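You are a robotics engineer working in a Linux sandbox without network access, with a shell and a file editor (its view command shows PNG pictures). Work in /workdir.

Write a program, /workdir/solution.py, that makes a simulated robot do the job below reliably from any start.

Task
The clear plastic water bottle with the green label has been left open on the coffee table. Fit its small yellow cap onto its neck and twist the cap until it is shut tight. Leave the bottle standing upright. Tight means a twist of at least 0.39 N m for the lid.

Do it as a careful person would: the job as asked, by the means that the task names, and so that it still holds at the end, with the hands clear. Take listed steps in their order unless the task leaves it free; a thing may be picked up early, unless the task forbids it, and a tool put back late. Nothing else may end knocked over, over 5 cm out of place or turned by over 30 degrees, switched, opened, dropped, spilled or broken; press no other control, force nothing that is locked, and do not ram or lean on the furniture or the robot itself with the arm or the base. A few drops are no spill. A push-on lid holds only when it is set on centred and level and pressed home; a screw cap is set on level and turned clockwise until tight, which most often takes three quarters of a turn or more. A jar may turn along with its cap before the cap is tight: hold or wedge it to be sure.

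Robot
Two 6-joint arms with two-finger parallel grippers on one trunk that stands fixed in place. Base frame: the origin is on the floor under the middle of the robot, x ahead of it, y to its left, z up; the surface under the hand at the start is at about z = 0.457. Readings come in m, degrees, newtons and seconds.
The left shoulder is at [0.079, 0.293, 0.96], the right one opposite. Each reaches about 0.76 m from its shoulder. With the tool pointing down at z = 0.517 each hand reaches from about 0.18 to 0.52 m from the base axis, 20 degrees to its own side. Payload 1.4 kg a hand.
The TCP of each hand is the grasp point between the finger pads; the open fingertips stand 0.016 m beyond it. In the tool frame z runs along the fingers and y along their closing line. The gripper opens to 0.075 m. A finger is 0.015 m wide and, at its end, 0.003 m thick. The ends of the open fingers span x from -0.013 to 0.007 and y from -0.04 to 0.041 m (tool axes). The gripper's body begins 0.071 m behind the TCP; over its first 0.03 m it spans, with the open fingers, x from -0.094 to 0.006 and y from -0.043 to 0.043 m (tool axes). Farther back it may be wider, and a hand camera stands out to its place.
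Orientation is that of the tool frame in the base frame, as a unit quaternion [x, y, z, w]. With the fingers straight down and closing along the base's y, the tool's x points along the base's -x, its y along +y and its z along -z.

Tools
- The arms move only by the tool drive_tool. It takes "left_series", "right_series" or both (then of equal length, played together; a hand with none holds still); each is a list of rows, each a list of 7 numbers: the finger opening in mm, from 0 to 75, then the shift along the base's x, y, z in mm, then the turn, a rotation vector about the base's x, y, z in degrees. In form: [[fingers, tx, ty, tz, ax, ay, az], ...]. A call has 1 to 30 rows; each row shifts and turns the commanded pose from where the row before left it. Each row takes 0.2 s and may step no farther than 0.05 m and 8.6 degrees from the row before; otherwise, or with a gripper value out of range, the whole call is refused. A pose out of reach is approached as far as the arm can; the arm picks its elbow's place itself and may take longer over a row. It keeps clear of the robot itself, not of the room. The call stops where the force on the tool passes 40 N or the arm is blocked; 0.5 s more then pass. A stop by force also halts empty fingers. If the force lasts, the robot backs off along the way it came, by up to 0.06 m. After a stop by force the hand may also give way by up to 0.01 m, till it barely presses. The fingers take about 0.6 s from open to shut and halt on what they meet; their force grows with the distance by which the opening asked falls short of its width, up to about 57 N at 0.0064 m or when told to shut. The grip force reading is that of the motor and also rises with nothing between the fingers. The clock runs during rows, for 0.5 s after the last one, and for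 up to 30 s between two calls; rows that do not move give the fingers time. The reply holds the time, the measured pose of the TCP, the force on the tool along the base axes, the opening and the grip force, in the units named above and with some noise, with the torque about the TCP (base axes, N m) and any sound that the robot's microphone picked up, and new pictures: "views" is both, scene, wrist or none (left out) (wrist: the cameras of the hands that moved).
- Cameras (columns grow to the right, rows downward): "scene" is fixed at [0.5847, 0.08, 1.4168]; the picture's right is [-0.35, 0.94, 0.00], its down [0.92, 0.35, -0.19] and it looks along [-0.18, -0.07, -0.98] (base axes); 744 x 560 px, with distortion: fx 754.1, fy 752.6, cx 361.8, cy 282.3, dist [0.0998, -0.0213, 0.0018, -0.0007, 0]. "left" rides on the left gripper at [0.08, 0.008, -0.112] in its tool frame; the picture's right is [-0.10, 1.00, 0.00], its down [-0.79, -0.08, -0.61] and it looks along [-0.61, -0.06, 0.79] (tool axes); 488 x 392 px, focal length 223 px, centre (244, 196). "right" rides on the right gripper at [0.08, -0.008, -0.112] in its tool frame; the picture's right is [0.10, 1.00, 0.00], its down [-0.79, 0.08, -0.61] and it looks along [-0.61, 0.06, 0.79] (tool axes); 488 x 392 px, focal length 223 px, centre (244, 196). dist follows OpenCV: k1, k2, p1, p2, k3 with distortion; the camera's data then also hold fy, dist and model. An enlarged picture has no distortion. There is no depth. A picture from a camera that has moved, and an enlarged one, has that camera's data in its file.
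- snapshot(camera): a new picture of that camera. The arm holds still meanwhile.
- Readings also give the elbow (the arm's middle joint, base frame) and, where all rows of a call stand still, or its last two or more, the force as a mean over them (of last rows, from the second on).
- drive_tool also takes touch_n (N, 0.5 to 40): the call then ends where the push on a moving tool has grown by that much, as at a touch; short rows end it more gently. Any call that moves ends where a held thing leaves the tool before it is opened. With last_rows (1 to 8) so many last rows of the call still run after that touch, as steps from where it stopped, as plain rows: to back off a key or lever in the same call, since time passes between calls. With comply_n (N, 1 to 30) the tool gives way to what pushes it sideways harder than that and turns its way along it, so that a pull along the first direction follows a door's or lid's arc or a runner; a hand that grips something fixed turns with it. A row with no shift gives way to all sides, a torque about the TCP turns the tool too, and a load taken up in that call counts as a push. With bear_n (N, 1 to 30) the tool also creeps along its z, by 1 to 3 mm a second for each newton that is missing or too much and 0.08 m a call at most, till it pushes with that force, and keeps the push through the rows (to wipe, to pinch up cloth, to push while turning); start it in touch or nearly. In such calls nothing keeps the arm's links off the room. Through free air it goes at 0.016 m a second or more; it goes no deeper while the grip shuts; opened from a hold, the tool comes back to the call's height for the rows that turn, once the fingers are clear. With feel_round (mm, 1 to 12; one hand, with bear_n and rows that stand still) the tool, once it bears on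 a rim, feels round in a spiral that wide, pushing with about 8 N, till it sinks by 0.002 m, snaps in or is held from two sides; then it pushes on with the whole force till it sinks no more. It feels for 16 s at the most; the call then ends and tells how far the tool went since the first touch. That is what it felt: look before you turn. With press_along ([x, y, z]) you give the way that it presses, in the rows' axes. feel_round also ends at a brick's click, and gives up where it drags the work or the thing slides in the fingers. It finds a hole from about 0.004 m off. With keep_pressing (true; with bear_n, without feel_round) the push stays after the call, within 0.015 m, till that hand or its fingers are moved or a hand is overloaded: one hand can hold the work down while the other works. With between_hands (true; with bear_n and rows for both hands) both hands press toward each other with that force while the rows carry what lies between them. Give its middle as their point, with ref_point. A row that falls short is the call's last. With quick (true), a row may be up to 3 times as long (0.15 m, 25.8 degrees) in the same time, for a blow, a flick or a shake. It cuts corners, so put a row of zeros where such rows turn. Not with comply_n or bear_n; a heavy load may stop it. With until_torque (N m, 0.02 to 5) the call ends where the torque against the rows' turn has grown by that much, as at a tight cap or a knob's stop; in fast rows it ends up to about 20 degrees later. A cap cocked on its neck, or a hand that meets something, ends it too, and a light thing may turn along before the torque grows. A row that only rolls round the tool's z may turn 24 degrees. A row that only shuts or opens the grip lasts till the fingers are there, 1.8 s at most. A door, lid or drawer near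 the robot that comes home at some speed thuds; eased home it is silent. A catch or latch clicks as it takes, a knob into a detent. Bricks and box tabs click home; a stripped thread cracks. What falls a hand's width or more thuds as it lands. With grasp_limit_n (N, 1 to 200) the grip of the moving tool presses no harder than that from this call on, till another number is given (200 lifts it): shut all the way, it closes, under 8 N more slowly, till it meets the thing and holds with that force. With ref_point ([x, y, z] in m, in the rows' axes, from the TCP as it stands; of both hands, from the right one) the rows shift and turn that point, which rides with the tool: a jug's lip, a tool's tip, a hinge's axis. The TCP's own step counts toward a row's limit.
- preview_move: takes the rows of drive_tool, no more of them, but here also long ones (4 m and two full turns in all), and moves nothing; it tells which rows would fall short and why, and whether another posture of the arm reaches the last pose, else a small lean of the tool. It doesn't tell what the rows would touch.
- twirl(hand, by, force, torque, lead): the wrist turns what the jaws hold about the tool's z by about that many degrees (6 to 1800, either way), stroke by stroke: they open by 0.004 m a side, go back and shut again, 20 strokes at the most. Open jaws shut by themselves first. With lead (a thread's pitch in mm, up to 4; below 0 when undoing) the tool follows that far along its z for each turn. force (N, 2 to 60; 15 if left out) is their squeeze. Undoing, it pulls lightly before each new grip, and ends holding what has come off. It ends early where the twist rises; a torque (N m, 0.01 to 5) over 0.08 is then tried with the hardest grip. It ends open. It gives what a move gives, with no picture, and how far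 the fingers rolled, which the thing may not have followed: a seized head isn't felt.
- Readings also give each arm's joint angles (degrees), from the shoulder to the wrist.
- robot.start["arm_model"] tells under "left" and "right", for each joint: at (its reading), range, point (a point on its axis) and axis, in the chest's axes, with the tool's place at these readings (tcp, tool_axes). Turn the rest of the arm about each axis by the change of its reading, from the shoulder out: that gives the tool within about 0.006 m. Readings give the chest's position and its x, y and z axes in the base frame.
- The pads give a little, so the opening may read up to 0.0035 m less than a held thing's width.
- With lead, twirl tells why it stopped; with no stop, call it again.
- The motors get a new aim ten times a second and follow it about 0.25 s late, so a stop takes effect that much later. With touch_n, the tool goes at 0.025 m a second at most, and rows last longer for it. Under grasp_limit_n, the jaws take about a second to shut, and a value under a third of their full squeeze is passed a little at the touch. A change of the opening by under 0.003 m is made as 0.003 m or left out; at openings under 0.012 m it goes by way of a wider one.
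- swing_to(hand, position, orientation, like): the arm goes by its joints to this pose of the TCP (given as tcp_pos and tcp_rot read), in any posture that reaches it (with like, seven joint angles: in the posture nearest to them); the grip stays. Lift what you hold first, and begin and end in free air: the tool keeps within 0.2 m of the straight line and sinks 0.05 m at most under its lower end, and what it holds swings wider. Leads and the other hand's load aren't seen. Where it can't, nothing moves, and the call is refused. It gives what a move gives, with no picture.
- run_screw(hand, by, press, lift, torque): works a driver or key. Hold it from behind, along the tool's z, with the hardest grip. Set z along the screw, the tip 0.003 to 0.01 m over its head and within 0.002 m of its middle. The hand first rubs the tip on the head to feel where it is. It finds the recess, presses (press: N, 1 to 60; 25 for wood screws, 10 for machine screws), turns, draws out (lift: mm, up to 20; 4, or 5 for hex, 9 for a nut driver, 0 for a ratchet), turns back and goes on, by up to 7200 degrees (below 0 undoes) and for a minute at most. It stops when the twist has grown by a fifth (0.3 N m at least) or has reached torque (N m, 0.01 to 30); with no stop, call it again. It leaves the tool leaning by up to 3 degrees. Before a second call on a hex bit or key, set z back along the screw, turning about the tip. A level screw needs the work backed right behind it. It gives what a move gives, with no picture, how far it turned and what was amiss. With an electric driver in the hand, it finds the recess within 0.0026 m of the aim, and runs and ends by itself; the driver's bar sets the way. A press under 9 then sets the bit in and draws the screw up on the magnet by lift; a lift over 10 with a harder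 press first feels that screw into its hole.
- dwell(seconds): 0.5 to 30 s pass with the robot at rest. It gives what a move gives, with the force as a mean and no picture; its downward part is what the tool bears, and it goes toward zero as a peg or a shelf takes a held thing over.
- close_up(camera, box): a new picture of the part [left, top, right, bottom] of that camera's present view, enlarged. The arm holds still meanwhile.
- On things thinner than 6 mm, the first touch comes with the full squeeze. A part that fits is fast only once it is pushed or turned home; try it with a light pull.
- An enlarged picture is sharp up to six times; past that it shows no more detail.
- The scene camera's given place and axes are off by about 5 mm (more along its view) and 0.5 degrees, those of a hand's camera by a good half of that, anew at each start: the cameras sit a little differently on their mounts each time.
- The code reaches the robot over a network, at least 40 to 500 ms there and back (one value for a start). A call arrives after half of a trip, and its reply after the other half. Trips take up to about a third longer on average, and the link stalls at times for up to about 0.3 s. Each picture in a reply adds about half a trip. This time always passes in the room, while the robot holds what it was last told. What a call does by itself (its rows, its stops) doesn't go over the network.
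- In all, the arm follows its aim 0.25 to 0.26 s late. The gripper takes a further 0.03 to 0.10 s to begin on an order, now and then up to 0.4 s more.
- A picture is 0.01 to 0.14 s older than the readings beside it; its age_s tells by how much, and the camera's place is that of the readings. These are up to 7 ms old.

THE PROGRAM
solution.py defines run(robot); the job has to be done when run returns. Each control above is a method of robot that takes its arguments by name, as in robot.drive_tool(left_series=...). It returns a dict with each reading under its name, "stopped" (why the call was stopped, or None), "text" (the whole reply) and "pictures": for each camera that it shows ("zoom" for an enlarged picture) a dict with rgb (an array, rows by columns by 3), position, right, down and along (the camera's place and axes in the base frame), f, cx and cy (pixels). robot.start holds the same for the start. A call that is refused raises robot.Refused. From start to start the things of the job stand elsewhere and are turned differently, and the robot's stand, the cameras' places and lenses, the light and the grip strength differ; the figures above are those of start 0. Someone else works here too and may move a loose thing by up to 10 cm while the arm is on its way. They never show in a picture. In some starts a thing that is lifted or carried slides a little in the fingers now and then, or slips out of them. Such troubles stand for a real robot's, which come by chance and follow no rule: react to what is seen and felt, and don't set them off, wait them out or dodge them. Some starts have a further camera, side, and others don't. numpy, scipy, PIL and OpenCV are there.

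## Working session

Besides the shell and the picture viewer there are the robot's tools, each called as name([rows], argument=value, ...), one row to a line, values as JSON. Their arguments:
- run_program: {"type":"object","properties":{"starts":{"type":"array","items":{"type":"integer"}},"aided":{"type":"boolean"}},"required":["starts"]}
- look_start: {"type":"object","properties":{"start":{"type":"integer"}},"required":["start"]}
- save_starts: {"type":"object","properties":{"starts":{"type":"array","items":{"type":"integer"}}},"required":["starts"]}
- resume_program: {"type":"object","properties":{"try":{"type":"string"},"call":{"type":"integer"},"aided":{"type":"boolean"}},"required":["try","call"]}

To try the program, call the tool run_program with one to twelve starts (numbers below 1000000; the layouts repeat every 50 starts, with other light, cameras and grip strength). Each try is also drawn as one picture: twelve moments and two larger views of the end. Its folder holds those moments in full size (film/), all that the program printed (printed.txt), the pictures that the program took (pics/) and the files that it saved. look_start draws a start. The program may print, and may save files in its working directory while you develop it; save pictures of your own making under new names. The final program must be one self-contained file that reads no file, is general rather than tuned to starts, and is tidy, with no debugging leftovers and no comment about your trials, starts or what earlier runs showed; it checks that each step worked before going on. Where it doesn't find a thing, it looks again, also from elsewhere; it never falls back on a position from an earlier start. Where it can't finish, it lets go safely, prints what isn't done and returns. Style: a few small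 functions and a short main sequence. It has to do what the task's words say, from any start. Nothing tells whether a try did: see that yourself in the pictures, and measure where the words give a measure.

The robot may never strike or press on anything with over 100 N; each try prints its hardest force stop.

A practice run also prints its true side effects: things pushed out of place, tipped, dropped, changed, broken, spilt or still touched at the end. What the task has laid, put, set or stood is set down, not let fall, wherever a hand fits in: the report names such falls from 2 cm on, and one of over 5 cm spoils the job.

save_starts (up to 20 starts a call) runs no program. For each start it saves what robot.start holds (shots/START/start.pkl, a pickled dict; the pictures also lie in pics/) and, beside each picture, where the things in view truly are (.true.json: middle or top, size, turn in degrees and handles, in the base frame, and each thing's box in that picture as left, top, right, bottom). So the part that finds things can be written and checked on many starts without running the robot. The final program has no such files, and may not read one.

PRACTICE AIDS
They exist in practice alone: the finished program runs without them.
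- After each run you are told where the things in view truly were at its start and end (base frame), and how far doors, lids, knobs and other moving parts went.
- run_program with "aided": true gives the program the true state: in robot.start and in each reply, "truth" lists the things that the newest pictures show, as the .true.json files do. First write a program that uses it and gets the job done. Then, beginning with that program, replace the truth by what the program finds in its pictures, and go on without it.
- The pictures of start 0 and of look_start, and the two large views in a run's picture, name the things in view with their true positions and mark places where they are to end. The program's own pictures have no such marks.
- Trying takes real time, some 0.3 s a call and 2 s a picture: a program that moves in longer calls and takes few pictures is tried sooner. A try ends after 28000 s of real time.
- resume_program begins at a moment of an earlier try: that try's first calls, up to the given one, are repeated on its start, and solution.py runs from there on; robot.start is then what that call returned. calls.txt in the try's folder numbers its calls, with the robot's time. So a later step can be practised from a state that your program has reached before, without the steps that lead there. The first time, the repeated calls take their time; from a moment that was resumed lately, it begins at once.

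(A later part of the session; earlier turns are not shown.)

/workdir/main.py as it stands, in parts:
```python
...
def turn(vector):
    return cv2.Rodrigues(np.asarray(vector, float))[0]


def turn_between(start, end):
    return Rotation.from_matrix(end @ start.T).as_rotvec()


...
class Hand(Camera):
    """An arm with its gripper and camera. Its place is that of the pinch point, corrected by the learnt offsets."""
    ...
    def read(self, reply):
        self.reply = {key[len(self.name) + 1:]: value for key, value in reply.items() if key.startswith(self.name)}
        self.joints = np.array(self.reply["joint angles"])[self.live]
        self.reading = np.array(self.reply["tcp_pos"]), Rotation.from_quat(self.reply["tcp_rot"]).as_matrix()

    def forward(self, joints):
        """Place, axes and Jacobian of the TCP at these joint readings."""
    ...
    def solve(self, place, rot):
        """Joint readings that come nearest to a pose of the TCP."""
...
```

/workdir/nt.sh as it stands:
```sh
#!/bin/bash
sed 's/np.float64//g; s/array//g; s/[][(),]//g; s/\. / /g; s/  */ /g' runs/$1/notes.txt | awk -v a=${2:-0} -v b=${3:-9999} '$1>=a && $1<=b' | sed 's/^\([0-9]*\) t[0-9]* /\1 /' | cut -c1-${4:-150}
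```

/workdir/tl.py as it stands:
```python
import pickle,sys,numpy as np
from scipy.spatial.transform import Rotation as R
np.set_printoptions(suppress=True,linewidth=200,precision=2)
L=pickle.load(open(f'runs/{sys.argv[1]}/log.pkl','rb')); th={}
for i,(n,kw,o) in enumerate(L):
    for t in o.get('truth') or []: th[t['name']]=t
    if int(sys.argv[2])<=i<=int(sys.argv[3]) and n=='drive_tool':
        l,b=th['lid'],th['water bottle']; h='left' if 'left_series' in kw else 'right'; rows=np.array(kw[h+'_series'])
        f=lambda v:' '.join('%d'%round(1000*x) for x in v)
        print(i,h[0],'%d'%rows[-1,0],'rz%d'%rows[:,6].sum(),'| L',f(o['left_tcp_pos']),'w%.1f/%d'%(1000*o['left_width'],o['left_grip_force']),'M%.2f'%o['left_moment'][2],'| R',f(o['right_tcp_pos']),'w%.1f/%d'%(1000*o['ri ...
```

```bash
cd /workdir && for a in "12 57 73" "12 113 129" "13 69 80" "27 46 72" "5 173 209"; do set -- $a; echo "== $1"; ./nt.sh 020_start$1 $2 $3 200 | grep -v "plan_\|happ\|rel\|CHECK" | sed 's/ F .* miss/ miss/; s/lean[^q]*q/q/; s/| lid.*bot/bot/' | tail -9 | cut -c1-120; done; python3 tl.py 020_start13 72 118 | cut -c1-140 | awk '{print $1,$2,$3,$4,$13,$14,$15,$16,$22,$24,$25,$27,$28}' | sed -n '1,16p'
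```

```text
== 12
59 choose right 0.3 101.5 78 0.6
61 settle right 408.8 102.9 562.8 lag -1.4 2.5 2.1 miss 2.1 -1.2 2.2
62 fingers -0.9 0.1 1.8 q0.73
62 grain None
63 measure bottle ok 388.6 205.3 678.3 d -3.3 15.1 9.3 q0.73 l0.84 bot 398 197 563 y124 t0
69 settle right 399 156 565.9 lag -3.1 -3.3 -6.4 miss 0.3 -0.6 -0.9
72 settle right 389.9 208.2 564.4 lag 1.8 2.1 6 miss -1.1 -0.8 0.6
73 grip 0 28 right 385.9 206.3 560.1 lag -2 0.2 1.7 F -2.9 -2.1 3.1 w 0.0621 24.9
73 TIGHTEN bot 396 199 564 y114 t0
== 12
120 choose right 0.7 86.6 78 0.6
123 settle right 386.5 103.3 564.8 lag 2.1 -1.7 4.9 miss 0.2 1.3 0.2
124 fingers -0 0.1 -0.2 q0.77
124 grain None
125 measure bottle ok 387.8 206.8 675.2 d 0.2 8.9 6.2 q0.73 l0.80 bot 396 199 563 y111 t0
127 settle right 385 159.4 563.3 lag 3.1 0.8 7.4 miss 0.5 0.3 1.7
128 settle right 388.9 212.3 564.5 lag 3.3 0.3 7.1 miss -0.2 0.4 0.5
129 grip 0 28 right 387 212.5 562.5 lag 1.4 0.5 5.2 F -2.0 -2.3 3.7 w 0.0629 24.0
129 TIGHTEN bot 397 199 564 y111 t0
== 13
71 choose right 0.3 96.5 78 0.6
74 settle right 398.9 11.9 564.6 lag 0.8 1.2 2.9 miss -1.1 -0.7 0.4
75 fingers -0.7 -0.1 1 q0.68
75 grain None
76 measure bottle ok 379.3 123.1 680.1 d -3.6 16 11.1 q0.81 l0.93 bot 390 120 563 y-134 t0
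78 settle right 387.8 64.6 563.4 lag 2.1 1.4 5.6 miss -0.9 0.8 1.6
79 settle right 380.5 118.7 565 lag 1.5 2 6.1 miss 0.4 -0.6 0 
80 grip 0 28 right 378.2 118.9 563.4 lag -0.7 2.2 4.6 F -0.9 -1.4 1.8 w 0.0628 26.1
80 TIGHTEN bot 390 120 564 y-134 t0
== 27
63 choose right 7.7 66.6 82 0.6
66 settle right 428.2 123.2 585.6 lag 0.3 0.7 4.2 miss -0.5 -0.4 -0.6
67 fingers -0.4 0.1 -0.1 q0.74
67 grain None
68 measure bottle ok 469.4 218.6 680.6 d 5.5 13.5 11.6 q0.76 l0.84 bot 467 215 563 y116 t0
70 settle right 452.6 173.5 584.5 lag 4.2 0.3 8.1 miss -2.2 -0.6 0.5
71 settle right 471.6 221.9 585 lag 3.5 0.4 8.7 miss -0.2 -0.4 -0 
72 grip 0 28 right 470.2 223.3 583.1 lag 2.2 1.7 6.8 F 1.8 3.0 0.4 w 0.0617 29.0
72 TIGHTEN bot 467 215 564 y116 t0
== 5
180 choose right 0.7 67.8 78 0.6
188 settle right 523.8 -0.8 563.8 lag -16.1 17.1 -3.6 miss 1.1 -2.1 1.2
189 fingers -0.8 0.2 1.3 q0.71
189 grain None
190 measure bottle ok 562.9 92.7 675 d 0.7 5 6 q0.68 l0.97 bot 561 82 563 y157 t0
199 settle right 544.2 49.4 565.1 lag -15.9 16.1 -3.2 miss 0.8 -1.1 -0.1
208 settle right 563.3 98 567.6 lag -16.8 15.5 -4 miss 1.8 -0.6 -2.6
209 grip 0 28 right 561.5 97.9 566.2 lag -18.5 15.4 -5.3 F 0.0 0.7 0.1 w 0.0623 31.1
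209 TIGHTEN bot 559 88 564 y140 t0
72 r 75 rz45 R 403 14 712 670 bot 390 563 y-134
73 r 75 rz0 R 415 16 575 670 bot 390 563 y-134
74 r 75 rz0 R 414 15 566 670 bot 390 563 y-134
77 r 75 rz0 R 401 70 568 670 bot 390 563 y-134
78 r 75 rz0 R 402 68 564 670 bot 390 563 y-134
79 r 75 rz0 R 394 123 566 670 bot 390 563 y-134
80 r 0 rz0 R 392 123 564 670 bot 390 564 y-134
82 l 75 rz89 R 392 123 564 670 bot 390 564 y-134
85 l 55 rz0 R 392 123 564 670 bot 390 564 y-134
86 l 55 rz0 R 392 123 564 670 bot 390 564 y-134
88 l 55 rz0 R 392 123 564 670 bot 390 564 y-134
89 l 55 rz0 R 392 123 564 670 bot 390 564 y-134
90 l 0 rz0 R 392 123 564 670 bot 391 564 y-134
91 l 0 rz-159 R 392 123 565 669 bot 391 564 y-134
92 l 55 rz0 R 392 123 564 668 bot 391 564 y-134
93 l 55 rz0 R 392 123 564 668 bot 391 564 y-134
```

```bash
cd /workdir && cat > lagq.py <<'EOF'
import pickle,sys
exec(open('main.py').read())
np.set_printoptions(suppress=True,linewidth=200,precision=2)
def data(run,name):
    L=pickle.load(open(f'runs/{run}/log.pkl','rb'))
    class R: start=L[0][2]
    h=Hand(R,name); out=[]
    for i,(n,kw,o) in enumerate(L):
        if n!='drive_tool': continue
        q0=h.joints.copy(); h.read(o)
        rows=kw.get(name+'_series',[])
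        for row in rows: h.aim=(h.aim[0]+np.array(row[1:4])/1000,turn(np.radians(row[4:]))@h.aim[1])
        if 'out of reach' in o['text'] and rows: break
        if o['stopped']: h.aim=h.reading; continue
        if not rows: continue
        J=h.forward(h.joints)[2]; lag=np.degrees(np.linalg.solve(J,np.r_[h.aim[0]-h.reading[0],turn_between(h.reading[1],h.aim[1])]))
        contact=h.reply['grip_force']>22
        if not contact: out.append((i,h.joints-q0,lag,h.joints.copy(),len(rows)))
    return out
if __name__=='__main__':
  for run in ('020_start5','020_start12','020_start13','020_start27','020_start28','018_start0','018_start22'):
    for name in ('right','left'):
        D=data(run,name); dq=np.array([d[1] for d in D]); lag=np.array([d[2] for d in D]); s=''
        for j in range(6):
            p,m=lag[dq[:,j]>.3,j],lag[dq[:,j]<-.3,j]
            s+=' | %5.2f(%.2f) %5.2f(%.2f)'%(np.median(p),p.std(),np.median(m),m.std())
        print(run[9:].rjust(2),name[0],s)
EOF
python3 lagq.py 2>/dev/null; python3 - <<'EOF'
import sys; sys.path.insert(0,'/workdir')
import os; os.chdir('/workdir')
from lagq import *
for d in data('020_start5','left'):
    if 72<=d[0]<=93: print(d[0],d[4],'dq',d[1],'lag',d[2])
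print(d[3])
EOF
```

```text
 5 r  |  0.15(0.11) -0.05(0.25) |  0.81(0.27) -0.78(0.31) |  0.06(0.82) -0.55(0.65) |  0.54(0.71) -0.49(0.82) |  0.11(0.33) -0.54(0.38) |  0.81(0.28)  0.51(0.47)
 5 l  |  0.26(0.14) -0.21(0.23) |  0.86(0.49) -0.94(0.57) | -0.31(0.66) -0.69(1.23) |  0.36(0.70) -0.03(0.63) |  0.46(0.33) -0.39(0.50) |  0.15(0.28) -0.62(0.49)
12 r  |  0.18(0.12) -0.10(0.19) |  1.00(0.25) -0.34(0.41) | -0.20(0.49) -0.93(0.48) |  0.57(0.32) -0.29(0.38) |  0.43(0.26) -0.21(0.26) |  0.39(0.19)  0.02(0.20)
12 l  |  0.41(0.10) -0.15(0.14) |  0.82(0.19) -0.62(0.20) |  0.06(0.36) -0.60(0.33) |  0.14(0.33)  0.02(0.37) |  0.42(0.13) -0.34(0.12) |  0.21(0.33) -0.28(0.42)
13 r  |  0.15(0.34) -0.29(0.21) |  0.88(0.24) -0.82(0.27) |  0.23(0.49) -0.63(0.29) |  0.61(0.29) -0.11(0.49) |  0.30(0.33) -0.16(0.24) |  0.09(0.30) -0.50(0.43)
13 l  |  0.07(0.15) -0.21(0.30) |  0.75(0.16) -0.49(0.09) |  0.04(0.58) -0.18(0.19) |  0.18(0.29) -0.29(0.31) |  0.29(0.13) -0.44(0.18) |  0.00(0.17) -0.76(0.27)
27 r  |  0.30(0.04) -0.05(0.20) |  1.07(0.25) -0.69(0.61) |  0.30(0.22) -0.68(0.49) |  0.24(0.44) -0.64(0.34) |  0.41(0.22) -0.14(0.27) |  0.43(0.18) -0.24(0.08)
27 l  |  0.32(0.05) -0.29(0.13) |  0.68(0.13) -0.62(0.23) |  0.26(0.14) -0.09(0.46) |  0.04(0.33) -0.32(0.45) |  0.32(0.09) -0.36(0.07) |  0.21(0.32) -1.18(0.46)
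28 r  |  0.23(0.08) -0.16(0.13) |  0.72(0.13) -0.77(0.26) |  0.29(0.35) -0.30(0.26) |  0.39(0.57) -0.61(0.49) |  0.44(0.20) -0.38(0.35) |  0.41(0.36) -0.42(0.39)
28 l  |  0.25(0.08) -0.14(0.12) |  0.98(1.41) -0.74(0.75) | -0.40(2.33) -0.74(3.01) |  0.48(2.02)  0.26(0.68) |  0.24(0.11) -0.37(0.12) |  0.17(0.17) -0.30(0.28)
 0 r  |  0.45(0.20)  0.02(0.31) |  0.28(0.34) -0.83(0.65) |  0.57(0.59)  0.38(0.70) |  0.35(0.50) -0.32(0.55) |  0.08(0.17) -0.53(0.29) |  0.06(0.16) -0.45(0.33)
 0 l  | -0.22(0.23) -0.51(0.27) |  0.54(0.77) -0.21(0.87) |  0.04(0.93) -0.14(1.66) |  0.15(0.91) -0.18(0.70) |  0.20(0.17) -0.76(0.22) |  0.01(0.21) -0.54(0.28)
22 r  |  0.09(0.25) -0.08(0.18) |  0.55(0.22) -0.72(0.40) |  0.31(0.37) -0.42(0.35) |  0.55(0.43)  0.21(0.46) |  0.23(0.36) -0.45(0.19) |  0.02(0.28) -0.01(0.37)
22 l  |  0.18(0.17) -0.30(0.13) |  0.42(0.19) -0.82(0.23) | -0.05(0.38) -0.22(0.32) |  0.07(0.19) -0.11(0.48) |  0.34(0.19) -0.55(0.13) |  0.06(0.21) -0.62(0.22)
72 2 dq [-0.1  0.1 -0.1  0.1  0.   0. ] lag [ 0.04  0.5  -1.38  1.69 -0.08 -0.26]
73 1 dq [ 0.  -2.1 -0.4  4.3  0.   0. ] lag [ 0.05 -1.64  0.83 -0.21 -0.05 -0.22]
74 15 dq [  9.2   1.1  -7.7   6.6  53.9 121.6] lag [ 0.26  1.89 -3.09  1.72  0.46  0.33]
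75 1 dq [ 0.1  0.5  2.2 -2.5  0.   0.6] lag [ 0.13  0.41  0.13 -0.27  0.12  0.23]
77 4 dq [ 0.   2.7  0.3 -3.4  0.   0. ] lag [-0.04  1.06 -0.81  0.04 -0.11  0.03]
78 1 dq [-0.4  0.9 -1.1  0.  -0.1 -0.2] lag [-0.18  1.33 -1.55  0.74 -0.33 -0.01]
81 2 dq [ 0.   0.  -0.9  0.9  0.   0.1] lag [-0.28  0.68 -0.86  0.57 -0.01  0.02]
82 1 dq [ 0.  -2.6  0.9  2.9  0.   0. ] lag [-0.27 -1.   -0.05  0.31  0.02 -0.11]
83 16 dq [  8.6   2.3  -8.5   6.5  53.8 122.3] lag [ 0.27  1.26 -2.19  0.87  0.57  0.23]
84 1 dq [ 0.5  0.3  4.5 -4.   0.2  0.4] lag [ 0.16 -0.96 -0.23 -0.24  0.18  0.04]
85 1 dq [ 0.  -1.6 -0.4  0.2  0.   0. ] lag [ 0.12 -1.04  0.54 -0.67 -0.06  0.06]
86 1 dq [-0.2 -0.9  3.6 -2.2  0.   0. ] lag [ 0.19 -0.38 -1.24  0.7  -0.34  0.08]
87 1 dq [ 0.1 -0.3 -3.   1.7 -0.5 -0.2] lag [ 0.16  0.83 -0.69  0.61 -0.45  0.32]
88 1 dq [ 0.1  1.1  0.5  0.  -0.2  0.1] lag [ 0.12  1.28 -0.83  0.54  0.09  0.42]
90 4 dq [-0.2  3.9 -0.5 -3.   0.1 -0.1] lag [-0.04  1.16 -1.29  0.71  0.34  0.16]
91 1 dq [-0.1  0.6 -2.5  1.3  0.2  0.1] lag [-0.09  0.48  0.52 -0.42  0.5  -0.22]
92 1 dq [ 0.   0.   2.9 -1.9  0.2 -0.3] lag [-0.13 -0.   -0.84  0.63  0.5  -0.11]
93 2 dq [ 0.  -0.8 -0.6  0.3  0.  -0.2] lag [-0.2   0.15 -1.99  1.57  0.3   0.06]
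[ -1.6  10.1 121.9  43.   86.6 -42.6]
```

```bash
cd /workdir && cat > lagm.py <<'EOF'
import pickle,sys
exec(open('main.py').read())
np.set_printoptions(suppress=True,linewidth=200,precision=2)
def ik(h,q,aim):
    p,R,_=h.forward(q); dp=h.reading[0]-p; dR=h.reading[1]@R.T; q=q.copy()
    for _ in range(8):
        p,R,J=h.forward(q); q+=np.degrees(np.linalg.solve(J,np.r_[aim[0]-p-dp,turn_between(dR@R,aim[1])])).clip(-5,5)
    return q
def data(run,name):
    L=pickle.load(open(f'runs/{run}/log.pkl','rb'))
    class R: start=L[0][2]
    h=Hand(R,name); out=[]
    for i,(n,kw,o) in enumerate(L):
        if n!='drive_tool': continue
        q0=h.joints.copy(); h.read(o)
        rows=kw.get(name+'_series',[])
        for row in rows: h.aim=(h.aim[0]+np.array(row[1:4])/1000,turn(np.radians(row[4:]))@h.aim[1])
        if 'out of reach' in o['text'] and rows: break
        if o['stopped']: h.aim=h.reading; continue
        if not rows or h.reply['grip_force']>22: continue
        out.append((i,q0,h.joints.copy(),ik(h,h.joints,h.aim),h.forward(h.joints)[2],np.linalg.norm(np.array(rows)[:,1:4].sum(0)),len(rows)))
    return out
runs=('020_start5','020_start12','020_start13','020_start27','020_start28','018_start0','018_start22','018_start7','020_start20')
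D={(r,n):data(r,n) for r in runs for n in('right','left')}
pickle.dump(D,open('lagm.pkl','wb'))
EOF
python3 lagm.py; cat > lagn.py <<'EOF'
import pickle,numpy as np
np.set_printoptions(suppress=True,linewidth=200,precision=2)
D=pickle.load(open('lagm.pkl','rb'))
def ev(b,g,show=False):
    E=[];Q=[]
    for k,d in D.items():
        c=np.zeros(6); lag=np.zeros(6); e=[]
        for i,q0,q1,a,J,dist,n in d:
            pred=np.clip(q0,a-c-b,a-c+b); dq=q1-q0
            f=lambda p:1000*np.linalg.norm((J@np.radians(p-q1))[:3])
            if dist<60 and abs(dq).max()<15: e.append((f(pred),f(a-lag),f(a))); Q.append(pred-q1)
            lag=a-q1; moved=abs(dq)>.25
            c=np.where(moved,c+g*(lag-np.sign(dq)*b-c),np.clip(c,lag-b,lag+b))
        E+=e
        if show: print(k,len(e),np.median(e,0),np.percentile(e,90,axis=0))
    return np.median(E,0),np.percentile(E,90,axis=0),np.std(Q,0)
b=np.array([.22,.72,.3,.3,.35,.3])
for g in (0,.2,.5,1): print(g,*ev(b,g))
for j in range(5):
    for s in (.5,1.4): bb=b.copy(); bb[j]*=s; print(j,s,*ev(bb,.4))
ev(b,.4,True)
EOF
python3 lagn.py
```

```text
0 [2.48 2.9  5.77] [ 7.31 11.61 10.43] [0.11 0.37 0.73 0.57 0.16 0.21]
0.2 [2.03 2.9  5.77] [ 5.28 11.61 10.43] [0.1  0.32 0.6  0.47 0.15 0.2 ]
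0.5 [2.02 2.9  5.77] [ 5.39 11.61 10.43] [0.1  0.33 0.61 0.47 0.15 0.2 ]
1 [2.13 2.9  5.77] [ 6.31 11.61 10.43] [0.11 0.38 0.74 0.55 0.15 0.22]
0 0.5 [2.1  2.9  5.77] [ 4.89 11.61 10.43] [0.12 0.32 0.6  0.47 0.14 0.2 ]
0 1.4 [2.02 2.9  5.77] [ 5.02 11.61 10.43] [0.11 0.32 0.6  0.47 0.14 0.2 ]
1 0.5 [2.56 2.9  5.77] [ 7.6  11.61 10.43] [0.1  0.47 0.6  0.47 0.14 0.2 ]
1 1.4 [2.1  2.9  5.77] [ 6.08 11.61 10.43] [0.1  0.35 0.6  0.47 0.14 0.2 ]
2 0.5 [2.01 2.9  5.77] [ 5.46 11.61 10.43] [0.1  0.32 0.64 0.47 0.14 0.2 ]
2 1.4 [2.06 2.9  5.77] [ 5.54 11.61 10.43] [0.1  0.32 0.59 0.47 0.14 0.2 ]
3 0.5 [2.06 2.9  5.77] [ 5.2  11.61 10.43] [0.1  0.32 0.6  0.51 0.14 0.2 ]
3 1.4 [2.02 2.9  5.77] [ 4.94 11.61 10.43] [0.1  0.32 0.6  0.46 0.14 0.2 ]
4 0.5 [2.02 2.9  5.77] [ 4.99 11.61 10.43] [0.1  0.32 0.6  0.47 0.2  0.2 ]
4 1.4 [2.04 2.9  5.77] [ 4.89 11.61 10.43] [0.1  0.32 0.6  0.47 0.14 0.2 ]
('020_start5', 'right') 43 [2.71 2.34 6.25] [ 5.29  8.96 11.54]
('020_start5', 'left') 66 [2.5  4.38 6.49] [ 7.29 12.91 12.37]
('020_start12', 'right') 31 [1.93 2.23 6.89] [ 3.98 10.45  9.06]
('020_start12', 'left') 22 [1.27 2.86 3.39] [3.24 5.98 5.44]
('020_start13', 'right') 26 [1.97 2.68 6.49] [4.43 8.42 9.05]
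('020_start13', 'left') 14 [1.29 3.81 4.25] [2.37 5.95 6.01]
('020_start27', 'right') 17 [2.12 2.57 9.14] [ 5.96 12.76 12.62]
('020_start27', 'left') 16 [1.5  3.24 3.94] [3.2  4.95 6.23]
('020_start28', 'right') 17 [1.08 1.71 3.57] [3.65 6.41 7.53]
('020_start28', 'left') 36 [3.12 6.99 6.69] [10.79 14.65 11.06]
('018_start0', 'right') 20 [2.52 1.6  7.11] [ 4.84 10.12  9.3 ]
('018_start0', 'left') 16 [2.43 3.82 7.38] [ 4.72 15.64 10.44]
('018_start22', 'right') 19 [1.17 1.47 5.66] [2.47 9.77 7.1 ]
('018_start22', 'left') 14 [1.37 3.34 3.34] [2.79 5.36 4.64]
('018_start7', 'right') 21 [1.84 3.49 4.76] [ 3.55 10.48 11.21]
('018_start7', 'left') 16 [1.88 3.31 5.52] [2.66 8.44 7.3 ]
('020_start20', 'right') 21 [1.57 1.92 4.04] [2.33 5.01 6.97]
numpy/_core/fromnumeric.py:3860: RuntimeWarning: Mean of empty slice.
  return _methods._mean(a, axis=axis, dtype=dtype,
numpy/_core/_methods.py:144: RuntimeWarning: invalid value encountered in scalar divide
  ret = ret.dtype.type(ret / rcount)
Traceback (most recent call last):
  File "/workdir/lagn.py", line 21, in <module>
    ev(b,.4,True)
    ~~^^^^^^^^^^^
  File "/workdir/lagn.py", line 15, in ev
    if show: print(k,len(e),np.median(e,0),np.percentile(e,90,axis=0))
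                                           ~~~~~~~~~~~~~^^^^^^^^^^^^^
IndexError: index -1 is out of bounds for axis 0 with size 0
```

```bash
cd /workdir && ls && wc -l main.py dev.py && sed -n 1,400p main.py
```

```text
align.py
core.py
dev.py
devlib.py
exp.py
exp1.py
exp_phys.py
fitm.py
fitq.py
grab.py
jl.py
kin.py
lag.py
lagm.pkl
lagm.py
lagn.py
lagq.py
lay.py
m.png
m0.png
m1.png
m2.png
main.py
main_v1.py
main_v2.py
main_v3.py
mont.py
nt.sh
ov.py
pics
pl.py
rd.py
replay.txt
runs
scenes.pkl
shots
sm.py
solution.py
start0
survey.py
t1.py
t2.py
t3.py
t4.py
t5.py
tl.py
tw.sh
v1.py
v10.py
v11.py
v2.py
v3.py
v4.py
v5.py
v6.py
v7.py
v8.py
v9.py
vis.py
  765 main.py
   83 dev.py
  848 total
"""Fit the yellow cap on the water bottle and twist it tight.

One hand picks the cap and sets it on the neck, the right hand then holds the bottle, and the left hand twists.
Places are those of the scene camera's frame; each arm learns its own offsets to it from its pictures.
"""
import re
from collections import namedtuple

import cv2
import numpy as np
from scipy.spatial.transform import Rotation

TABLE = 0.457
CRUISE = TABLE + 0.29
UP = np.array([0.0, 0.0, 1.0])
PINCH = np.array([0.002, 0.0, 0.012])
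FINGER = np.array([[7, 54, -36], [7, 44.4, -13], [7, 39.6, 12], [-8, 37.5, 13], [-34.6, 37.5, -26]]) / 1000
ZONE = np.array([[x, y, TABLE + z] for x in (0.2, 0.72) for y in (-0.26, 0.32) for z in (0, 0.2)])
LOOKOUTS = [np.array([x, y, TABLE]) for x, y in ((0.52, -0.06), (0.46, 0.12), (0.34, 0.0))]
SEATED, ON_RIM = 0.0133, 0.0195
LEAN = 8
TWIST = 0.55

# Outlines are strokes of (radius, first angle, last angle, first level, last level, points) in mm and degrees.
Shape = namedtuple("Shape", "name height fillet wall front strokes")
SIDES = (14.6, -85, -85, -4, 3, 6), (14.6, 85, 85, 3, -4, 6)
TOP, SKIRT = (14.5, -100, -260, 5, 5, 20), (14.6, 80, -80, -5.2, -5.2, 24)
CAP = Shape("cap", TABLE + 0.0065, 0.0015, 0.004, 0.008, (*SIDES, TOP, SKIRT))
CAP_FROM_ASIDE = CAP._replace(
    fillet=0.0007, strokes=((15.3, -85, -85, -4, 3, 6), (15.3, 85, 85, 3, -4, 6), (15.5, 80, -80, -6, -6, 24)))
CAPPED = Shape("bottle", TABLE + 0.212, 0.0015, 0.002, 0.008, (*SIDES, TOP, (14.5, 70, -70, -12.5, -12.5, 16)))
CAPPED_FROM_BELOW = CAPPED._replace(strokes=(*SIDES, (14.5, -80, 80, 5, 5, 14)))
COLLAR_FROM_ASIDE = Shape("bottle", TABLE + 0.2, 0.0005, 0.0014, 0.0145, (
    (15.5, 88, -88, -1.5, -1.5, 24), (15.5, -85, -85, -1, 1.5, 4), (14.5, -60, 60, 1.5, 1.5, 14), (15.5, 85, 85, 1.5, -1, 4)))
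COLLAR = COLLAR_FROM_ASIDE._replace(
    strokes=(*COLLAR_FROM_ASIDE.strokes, (15.5, -92, -115, 1.5, 1.5, 5), (15.5, 115, 92, 1.5, 1.5, 5)))


class Trouble(Exception):
    """A step did not work out."""


def unit(vectors):
    return vectors / (np.linalg.norm(vectors, axis=-1, keepdims=True) + 1e-12)


def turn(vector):
    return cv2.Rodrigues(np.asarray(vector, float))[0]


def turn_between(start, end):
    return Rotation.from_matrix(end @ start.T).as_rotvec()


def ahead(heading):
    return np.array([np.cos(np.radians(heading)), np.sin(np.radians(heading)), 0])


def at_height(place, height):
    return np.array([place[0], place[1], height])


def apart(first, second):
    return np.linalg.norm((first - second)[..., :2], axis=-1)


def attitude(heading, tilt):
    """Tool axes with the fingers tilted from straight down toward a heading (degrees)."""
    return turn(np.radians(heading) * UP) @ turn([0, -np.radians(tilt), 0]) @ np.diag([-1.0, 1, -1])


def axes_of(pic):
    return np.array([pic["right"], pic["down"], pic["along"]]).T


def posed(pic, position, axes):
    return dict(pic, position=position, right=axes[:, 0], down=axes[:, 1], along=axes[:, 2])


def shifted(pic, error):
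    return posed(pic, pic["position"] + error[:3], turn(error[3:]) @ axes_of(pic))


def project(pic, points):
    local = (points - pic["position"]) @ axes_of(pic)
    flat = local[..., :2] / np.maximum(local[..., 2:], 1e-3)
    if "dist" in pic:
        r2 = np.minimum(np.square(flat).sum(-1, keepdims=True), 4)
        flat = flat * (1 + pic["dist"][0] * r2 + pic["dist"][1] * r2 ** 2)
    return flat * [pic["f"], pic.get("fy", pic["f"])] + [pic["cx"] - 0.5, pic["cy"] - 0.5]


def sample(pic, image, points):
    pixels = project(pic, points).astype(np.float32)
    return cv2.remap(image.astype(np.float32), pixels[..., 0], pixels[..., 1], cv2.INTER_LINEAR)


def blur(image, sigma):
    return cv2.GaussianBlur(image.astype(np.float32), (0, 0), sigma)


def plane(middle, spread, step):
    x, y = np.mgrid[-spread:spread:step, -spread:spread:step]
    return middle + np.dstack([x, y, 0 * x])


def bare_wood(top_view):
    red, green, blue = np.moveaxis(blur(top_view, 1), -1, 0) + 1
    mask = (abs(red / green - 1.5) < 0.35) & (abs(green / blue - 1.38) < 0.33) & (red > 25)
    return cv2.erode(cv2.morphologyEx(mask.astype(np.float32), cv2.MORPH_OPEN, np.ones((15, 15))), np.ones((7, 7)))


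def grain(top_view, mask, scale):
    shade = np.log(top_view.sum(-1) + 10) * mask
    return blur(shade, scale) / (blur(mask, scale) + 1e-3) - blur(shade, 4 * scale) / (blur(mask, 4 * scale) + 1e-3)


def match_grain(scene, pic, step=0.002):
    """Error of a hand camera's pose and its covariance, by laying its view of the wood over the scene's."""
    grid = plane(at_height(ZONE.mean(0), TABLE), 0.34, step)
    fixed = sample(scene, scene["rgb"], grid)
    wood, error, prior = bare_wood(fixed), np.zeros(6), np.diag([0.02 ** -2] * 3 + [0.1 ** -2] * 3)
    for scale in [8] * 4 + [5] * 4 + [3] * 3 + [2] * 3 + [1.3] * 4:
        view = shifted(pic, error)
        moving, rays = sample(view, pic["rgb"], grid), grid - view["position"]
        mask = wood * bare_wood(moving) * (np.linalg.norm(rays, axis=-1) < -3 * rays[..., 2])
        used = cv2.erode(mask, np.ones((5, 5))) > 0
        if used.sum() < 1500:
            return None
        a, b = (g / g[used].std() for g in (grain(fixed, mask, scale), grain(moving, mask, scale)))
        slope, rays, misfit = np.dstack(np.gradient((a + b) / 2, step))[used], rays[used], (b - a)[used]
        slope = np.c_[slope, -(slope * rays[:, :2]).sum(1) / rays[:, 2]]
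        jac = -np.c_[slope, np.cross(rays, slope)]
        weight = 1 / (5 * np.median(abs(misfit)) ** 2 + misfit ** 2) / (5 * scale ** 2)
        spread = np.linalg.inv(jac.T * weight @ jac + prior)
        error -= spread @ (jac.T * weight @ misfit + prior @ error)
    sure = np.corrcoef(a[used], b[used])[0, 1] > 0.55 and np.trace(spread[:3, :3]) < 0.003 ** 2
    return (error, spread) if sure else None


def edge_normals(lines, eye):
    return unit(np.cross(np.gradient(lines, axis=-2), lines - eye))


def fit_edges(pic, image, outline, start, reaches, freedom):
    """Place and turn (six numbers) that lay an outline on the picture's edges, and the share of it that fits."""
    pose, prior = np.array(start), np.diag(np.array(freedom) ** -2.0)
    for reach in reaches:
        points, normals = outline(pose)
        steps = np.linspace(-reach, reach, 25)
        fall = -np.gradient(sample(pic, image, points[:, None] + steps[:, None] * normals[:, None]), axis=1)
        fall = np.linalg.norm(fall, axis=-1) if image.ndim == 3 else fall.clip(0)
        peak = (fall - 0.6 * fall.max(1, keepdims=True)).clip(0) + 1e-9
        offset, trust = peak @ steps / peak.sum(1), np.minimum(fall.max(1) / (np.median(fall.max(1)) + 1e-9), 1)
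        jac, step = np.c_[normals, np.cross(points - pose[:3], normals)], np.zeros(6)
        for _ in range(5):
            weight = trust / ((reach / 4) ** 2 + (offset - jac @ step) ** 2)
            step = np.linalg.solve(jac.T * weight @ jac + prior, jac.T @ (weight * offset) + prior @ (start - pose))
        pose += step
    return pose, np.mean(trust * (abs(offset - jac @ step) < reach / 3))


def match_fingers(pic, place, rot):
    """How far the wide open fingers appear from where they belong, in the tool's axes."""
    lines = [np.linspace(*FINGER[k:k + 2], 11)[1:-1][::-side] * [1, side, 1] for side in (1, -1) for k in (0, 1, 3)]
    lines, image = place + (np.array(lines) - PINCH) @ rot.T, blur(np.log(pic["rgb"] + 20.0), 0.7)
    points, normals = lines.reshape(-1, 3), edge_normals(lines, pic["position"]).reshape(-1, 3)
    shifts = np.mgrid[-9:10, -9:10, -9:10:3].reshape(3, -1).T / 1000 @ axes_of(pic).T
    inner, outer = (sample(pic, image, points + shifts[:, None] + reach * normals) for reach in (-0.001, 0.001))
    best = shifts[np.linalg.norm(inner - outer, axis=-1).clip(0, 0.4).mean(1).argmax()]
    pose, share = fit_edges(pic, image, lambda pose: (points + pose[:3], normals), np.r_[best, 0, 0, 0],
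                            (0.002, 0.0015, 0.0015), [0.005] * 3 + [1e-6] * 3)
    return pose[:3] @ rot if share > 0.55 else None


def outline_of(shape, centres, eye, axis=UP):
    """Points on the outline of a round shape as the eye sees it, and their outward normals."""
    centres = centres[..., None, :]
    near = unit(eye - centres - ((eye - centres) @ axis)[..., None] * axis)
    lines = []
    for radius, first, last, low, high, count in shape.strokes:
        angles, levels = np.radians(np.linspace([first], [last], count)), np.linspace([low], [high], count)
        spokes = np.cos(angles) * near + np.sin(angles) * np.cross(axis, near)
        lines.append(centres + (radius * spokes + levels * axis) / 1000)
    normals = np.concatenate([edge_normals(line, eye) for line in lines], -2)
    return np.concatenate(lines, -2) + shape.fillet * normals, normals


def yellow(pic):
    red, green, blue = np.moveaxis(blur(pic["rgb"], 0.8), -1, 0)
    return green - blue - 0.3 * abs(red - 1.2 * green)


def likeness(pic, shape, centres):
    """For each centre, how far the shape there is yellow inside and not outside, nor in a ring's hole (0 to 1)."""
    image, scores = yellow(pic), np.zeros(len(centres))
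    purity = image / (blur(pic["rgb"][..., 1], 0.8) + 30)
    front = centres + shape.front * unit(at_height(pic["position"], centres[0, 2]) - centres)
    hopeful = np.flatnonzero(sample(pic, purity, front.reshape(-1, 1, 3)) > 0.15)
    if len(hopeful):
        points, normals = outline_of(shape, centres[hopeful], pic["position"])
        inside, outside, hole = (sample(pic, image, points + reach * normals) for reach in (-shape.wall, 0.002, -0.0055))
        contrast = inside - (np.maximum(outside, hole) if shape is COLLAR else outside)
        edged = (2 * contrast / (abs(inside).mean(1, keepdims=True) + 15)).clip(-0.5, 1).mean(1)
        scores[hopeful] = edged * (sample(pic, purity, points - shape.wall * normals).mean(1) / 0.27).clip(0, 1)
    return scores


def candidates(pic, shape, middle, spread):
    """The few likeliest centres of a shape at its usual height."""
    centres = plane(at_height(middle, shape.height), spread, 0.0015).reshape(-1, 3)
    scores = np.concatenate([likeness(pic, shape, part) for part in np.array_split(centres, len(centres) // 30000 + 1)])
    for _ in range(3):
        best = centres[scores.argmax()]
        if scores.max() > 0.2:
            yield best
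        scores[apart(centres, best) < 0.03] = 0


def measure(pic, shape, guess, leaning=False):
    """Centre and lean of a shape that a close-up shows near the guess, or None."""
    centres = guess + np.mgrid[-10:11, -10:11].reshape(2, -1).T / 1000 @ axes_of(pic).T[:2]
    scores, pixel = likeness(pic, shape, centres), np.linalg.norm(guess - pic["position"]) / pic["f"]
    pose, share = fit_edges(
        pic, yellow(pic), lambda pose: outline_of(shape, pose[:3], pic["position"], turn(pose[3:]) @ UP),
        np.r_[centres[scores > scores.max() - 0.03].mean(0), 0, 0, 0],
        np.maximum([0.003, 0.003, 0.002, 0.0015, 0.001, 0.001], 3 * pixel), [0.02] * 3 + [0.2 if leaning else 1e-6] * 3)
    return pose if share > 0.5 and scores.max() > 0.4 else None


class Camera:
    """The scene camera."""

    def __init__(self, robot, name):
        self.robot, self.name, self.first = robot, name, robot.start["pictures"][name]

    def taken(self, pic):
        return pic

    def view(self):
        return self.first

    def look(self):
        return self.taken(self.robot.snapshot(camera=self.name)["pictures"][self.name])

    def close_up(self, *places):
        """An enlarged picture of these places and a little around them."""
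        view = self.view()
        corners = np.array([place + side * 0.024 * (view["right"] + view["down"]) for place in places for side in (1, -1)])
        pixels, size = project(view, corners), np.array(view["rgb"].shape[1::-1])
        half = size / 2 * np.clip((np.ptp(pixels, axis=0) / size).max(), 1 / 6, 0.98)
        middle = np.clip((pixels.min(0) + pixels.max(0)) / 2, half, size - half)
        box = [int(v) for v in (*(middle - half), *(middle + half))]
        return self.taken(self.robot.close_up(camera=self.name, box=box)["pictures"]["zoom"])

    def spot(self, pic, shape, middle=ZONE.mean(0), spread=0.32):
        """Where a shape is that shows in the picture, if a close-up bears out its outline and its height."""
        for guess in candidates(pic, shape, middle, spread):
            pose, eye = measure(self.close_up(guess), shape, guess), pic["position"]
            if pose is not None and abs(pose[2] - shape.height) < 0.02 + 0.022 * abs(eye[2] - shape.height):
                near = np.linalg.norm(guess - eye) < 0.2
                return pose[:3] if near else eye + (pose[:3] - eye) * (shape.height - eye[2]) / (pose[2] - eye[2])
        return None


class Hand(Camera):
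    """An arm with its gripper and camera. Its place is that of the pinch point, corrected by the learnt offsets."""

    def __init__(self, robot, name):
        super().__init__(robot, name)
        model = {key: np.array(value, float) for key, value in robot.start["arm_model"][name].items()}
        chest, self.live = np.array(robot.start["chest position"]), np.linalg.norm(model["axis"], axis=1) > 0.5
        self.zero, self.limits, self.axes = (model[key][self.live] for key in ("at", "range", "axis"))
        self.pivots, self.home = model["point"][self.live] + chest, (model["tcp"] + chest, model["tool_axes"].T)
        self.offsets, self.doubt = np.zeros(12), np.diag(np.repeat([0.02, 0.04, 0.01, 0.0035], 3) ** 2)
        self.read(robot.start)
        self.aim, self.opening = self.reading, 75
        place, rot = self.reading
        self.mount = rot.T @ (self.first["position"] - place), rot.T @ axes_of(self.first)

    def read(self, reply):
        self.reply = {key[len(self.name) + 1:]: value for key, value in reply.items() if key.startswith(self.name)}
        self.joints = np.array(self.reply["joint angles"])[self.live]
        self.reading = np.array(self.reply["tcp_pos"]), Rotation.from_quat(self.reply["tcp_rot"]).as_matrix()

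    def forward(self, joints):
        """Place, axes and Jacobian of the TCP at these joint readings."""
        rot, shift, pivots, axes = np.eye(3), np.zeros(3), [], []
        for axis, pivot, angle in zip(self.axes, self.pivots, np.radians(joints - self.zero)):
            pivots.append(rot @ pivot + shift)
            axes.append(rot @ axis)
            rot = rot @ turn(axis * angle)
            shift = pivots[-1] - rot @ pivot
        place = rot @ self.home[0] + shift
        return place, rot @ self.home[1], np.vstack([np.cross(axes, place - pivots).T, np.transpose(axes)])

    def solve(self, place, rot):
        """Joint readings that come nearest to a pose of the TCP."""
        joints, weight = self.zero, np.array([1, 1, 1, 0.2, 0.2, 0.2])
        for _ in range(30):
            now, now_rot, jac = self.forward(joints)
            miss, jac = weight * np.r_[place - now, turn_between(now_rot, rot)], weight[:, None] * jac
            if np.linalg.norm(miss) < 0.001:
                break
            step = jac.T @ np.linalg.solve(jac @ jac.T + 0.1 * np.linalg.norm(miss) * np.eye(6), miss)
            joints = np.clip(joints + np.degrees(step), *self.limits.T)
        return joints

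    def bearing(self, place):
        return np.degrees(np.arctan2(*(place - self.pivots[0])[1::-1]))

    def effect(self, joints, camera=None):
        """How the offsets (joints, arm's foot, camera mount) shift and turn the TCP or the camera."""
        place, rot, jac = self.forward(joints)
        if camera is not None:
            jac[:3] += np.cross(jac[3:].T, camera - place).T
        return np.hstack([jac, np.eye(6, 3), np.eye(6, 3) @ rot * (camera is not None)])

    def pose(self):
        error = self.effect(self.joints) @ self.offsets
        rot = turn(error[3:]) @ self.reading[1]
        return self.reading[0] + error[:3] + rot @ PINCH, rot

    def as_read(self, place, rot):
        error = self.effect(self.solve(place - rot @ PINCH, rot)) @ self.offsets
        return place - rot @ PINCH - error[:3], turn(-error[3:]) @ rot

    def taken(self, pic):
        rot = Rotation.from_matrix(axes_of(pic) @ self.mount[1].T).as_matrix()
        self.reading = pic["position"] - rot @ self.mount[0], rot
        return self.view(pic)

    def view(self, pic=None):
        """A picture's data with the camera where it truly is now."""
        place, rot = self.reading
        pic = posed(pic or self.first, place + rot @ self.mount[0], rot @ self.mount[1])
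        return shifted(pic, self.effect(self.joints, pic["position"]) @ self.offsets)

    def learn(self, effect, surprise, noise):
        gain = self.doubt @ effect.T @ np.linalg.inv(effect @ self.doubt @ effect.T + noise)
        self.offsets, self.doubt = self.offsets + gain @ surprise, self.doubt - gain @ effect @ self.doubt

    def calibrate(self, table, pic):
        """Learn the offsets from a picture just taken; gives it back with its pose put right."""
        shift = match_fingers(self.view(pic), *self.pose()) if self.opening == 75 else None
        if shift is not None:
            self.learn(np.eye(12)[9:], -shift, 0.001 ** 2 * np.eye(3))
        found = match_grain(table, self.view(pic))
        if found:
            noise = 4 * found[1] + np.diag(np.repeat([0.0015, 0.004], 3) ** 2)
            self.learn(self.effect(self.joints, pic["position"]), found[0], noise)
        return self.view(pic)

    def series(self, aims):
        """The rows that take the commanded pose through these poses of the TCP."""
        return {self.name + "_series": [
            [float(v) for v in (self.opening, *1000 * (new[0] - old[0]), *np.degrees(turn_between(old[1], new[1])))]
            for old, new in zip([self.aim] + aims, aims)]}

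    def shortfall(self, poses):
        """Roughly the mm by which the arm would miss these poses, each taken a little nearer and a little farther."""
        aims = [self.as_read(place + spare * ahead(self.bearing(place)), rot) for place, rot in poses for spare in (-0.012, 0.012)]
        short = re.search(r"short: row ([^(]+).*?short by ([\d.]+) m and ([\d.]+)", self.robot.preview_move(**self.series(aims))["text"])
        return 1000 * float(short[2]) + float(short[3]) + 4 * len(short[1].split(",")) if short else 0

    def drive(self, aims, **options):
        """Send the commanded pose through these poses of the TCP, one row each; tells why it stopped, if it did."""
        for part in (aims[first:first + 30] for first in range(0, len(aims), 30)):
            reply = self.robot.drive_tool(**self.series(part), **options)
            self.read(reply)
            self.aim = part[-1]
            if reply["stopped"] or "out of reach" in reply["text"]:
                self.aim = self.reading
                return reply["stopped"]
        return None

    def glide(self, place, rot, step=0.035):
        start, start_rot = self.aim
        swing = turn_between(start_rot, rot)
        count = int(max(np.linalg.norm(place - start) / step, np.degrees(np.linalg.norm(swing)) / 8)) + 1
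        stopped = self.drive([(start + (place - start) * k, turn(swing * k) @ start_rot)
                              for k in np.linspace(0, 1, count + 1)[1:]])
        if stopped:
            raise Trouble(stopped)

    def move(self, place, rot, step=0.035):
        self.glide(*self.as_read(place, rot), step)

    def settle(self, place, rot, within, step=0.035):
        """Go to a pose and take up the joints' lag until the tool is that near; joints that stick are pushed harder."""
        (place, rot), before = self.as_read(place, rot), 0
        for _ in range(9):
            miss = np.r_[place - self.reading[0], turn_between(self.reading[1], rot)]
            if np.linalg.norm(miss[:3]) < within and np.linalg.norm(miss[3:]) < 0.025:
                return
            jac = self.forward(self.joints)[2]
            need = np.linalg.pinv(jac) @ miss
            push = miss + jac @ (need.clip(-0.005, 0.005) * (abs(need - before) < 0.3 * abs(need)))
            lead, twist, before = self.aim[0] + push[:3] - place, turn_between(rot, turn(push[3:]) @ self.aim[1]), need
            self.glide(place + lead.clip(-0.015, 0.015), turn(twist.clip(-0.05, 0.05)) @ rot, step)
```

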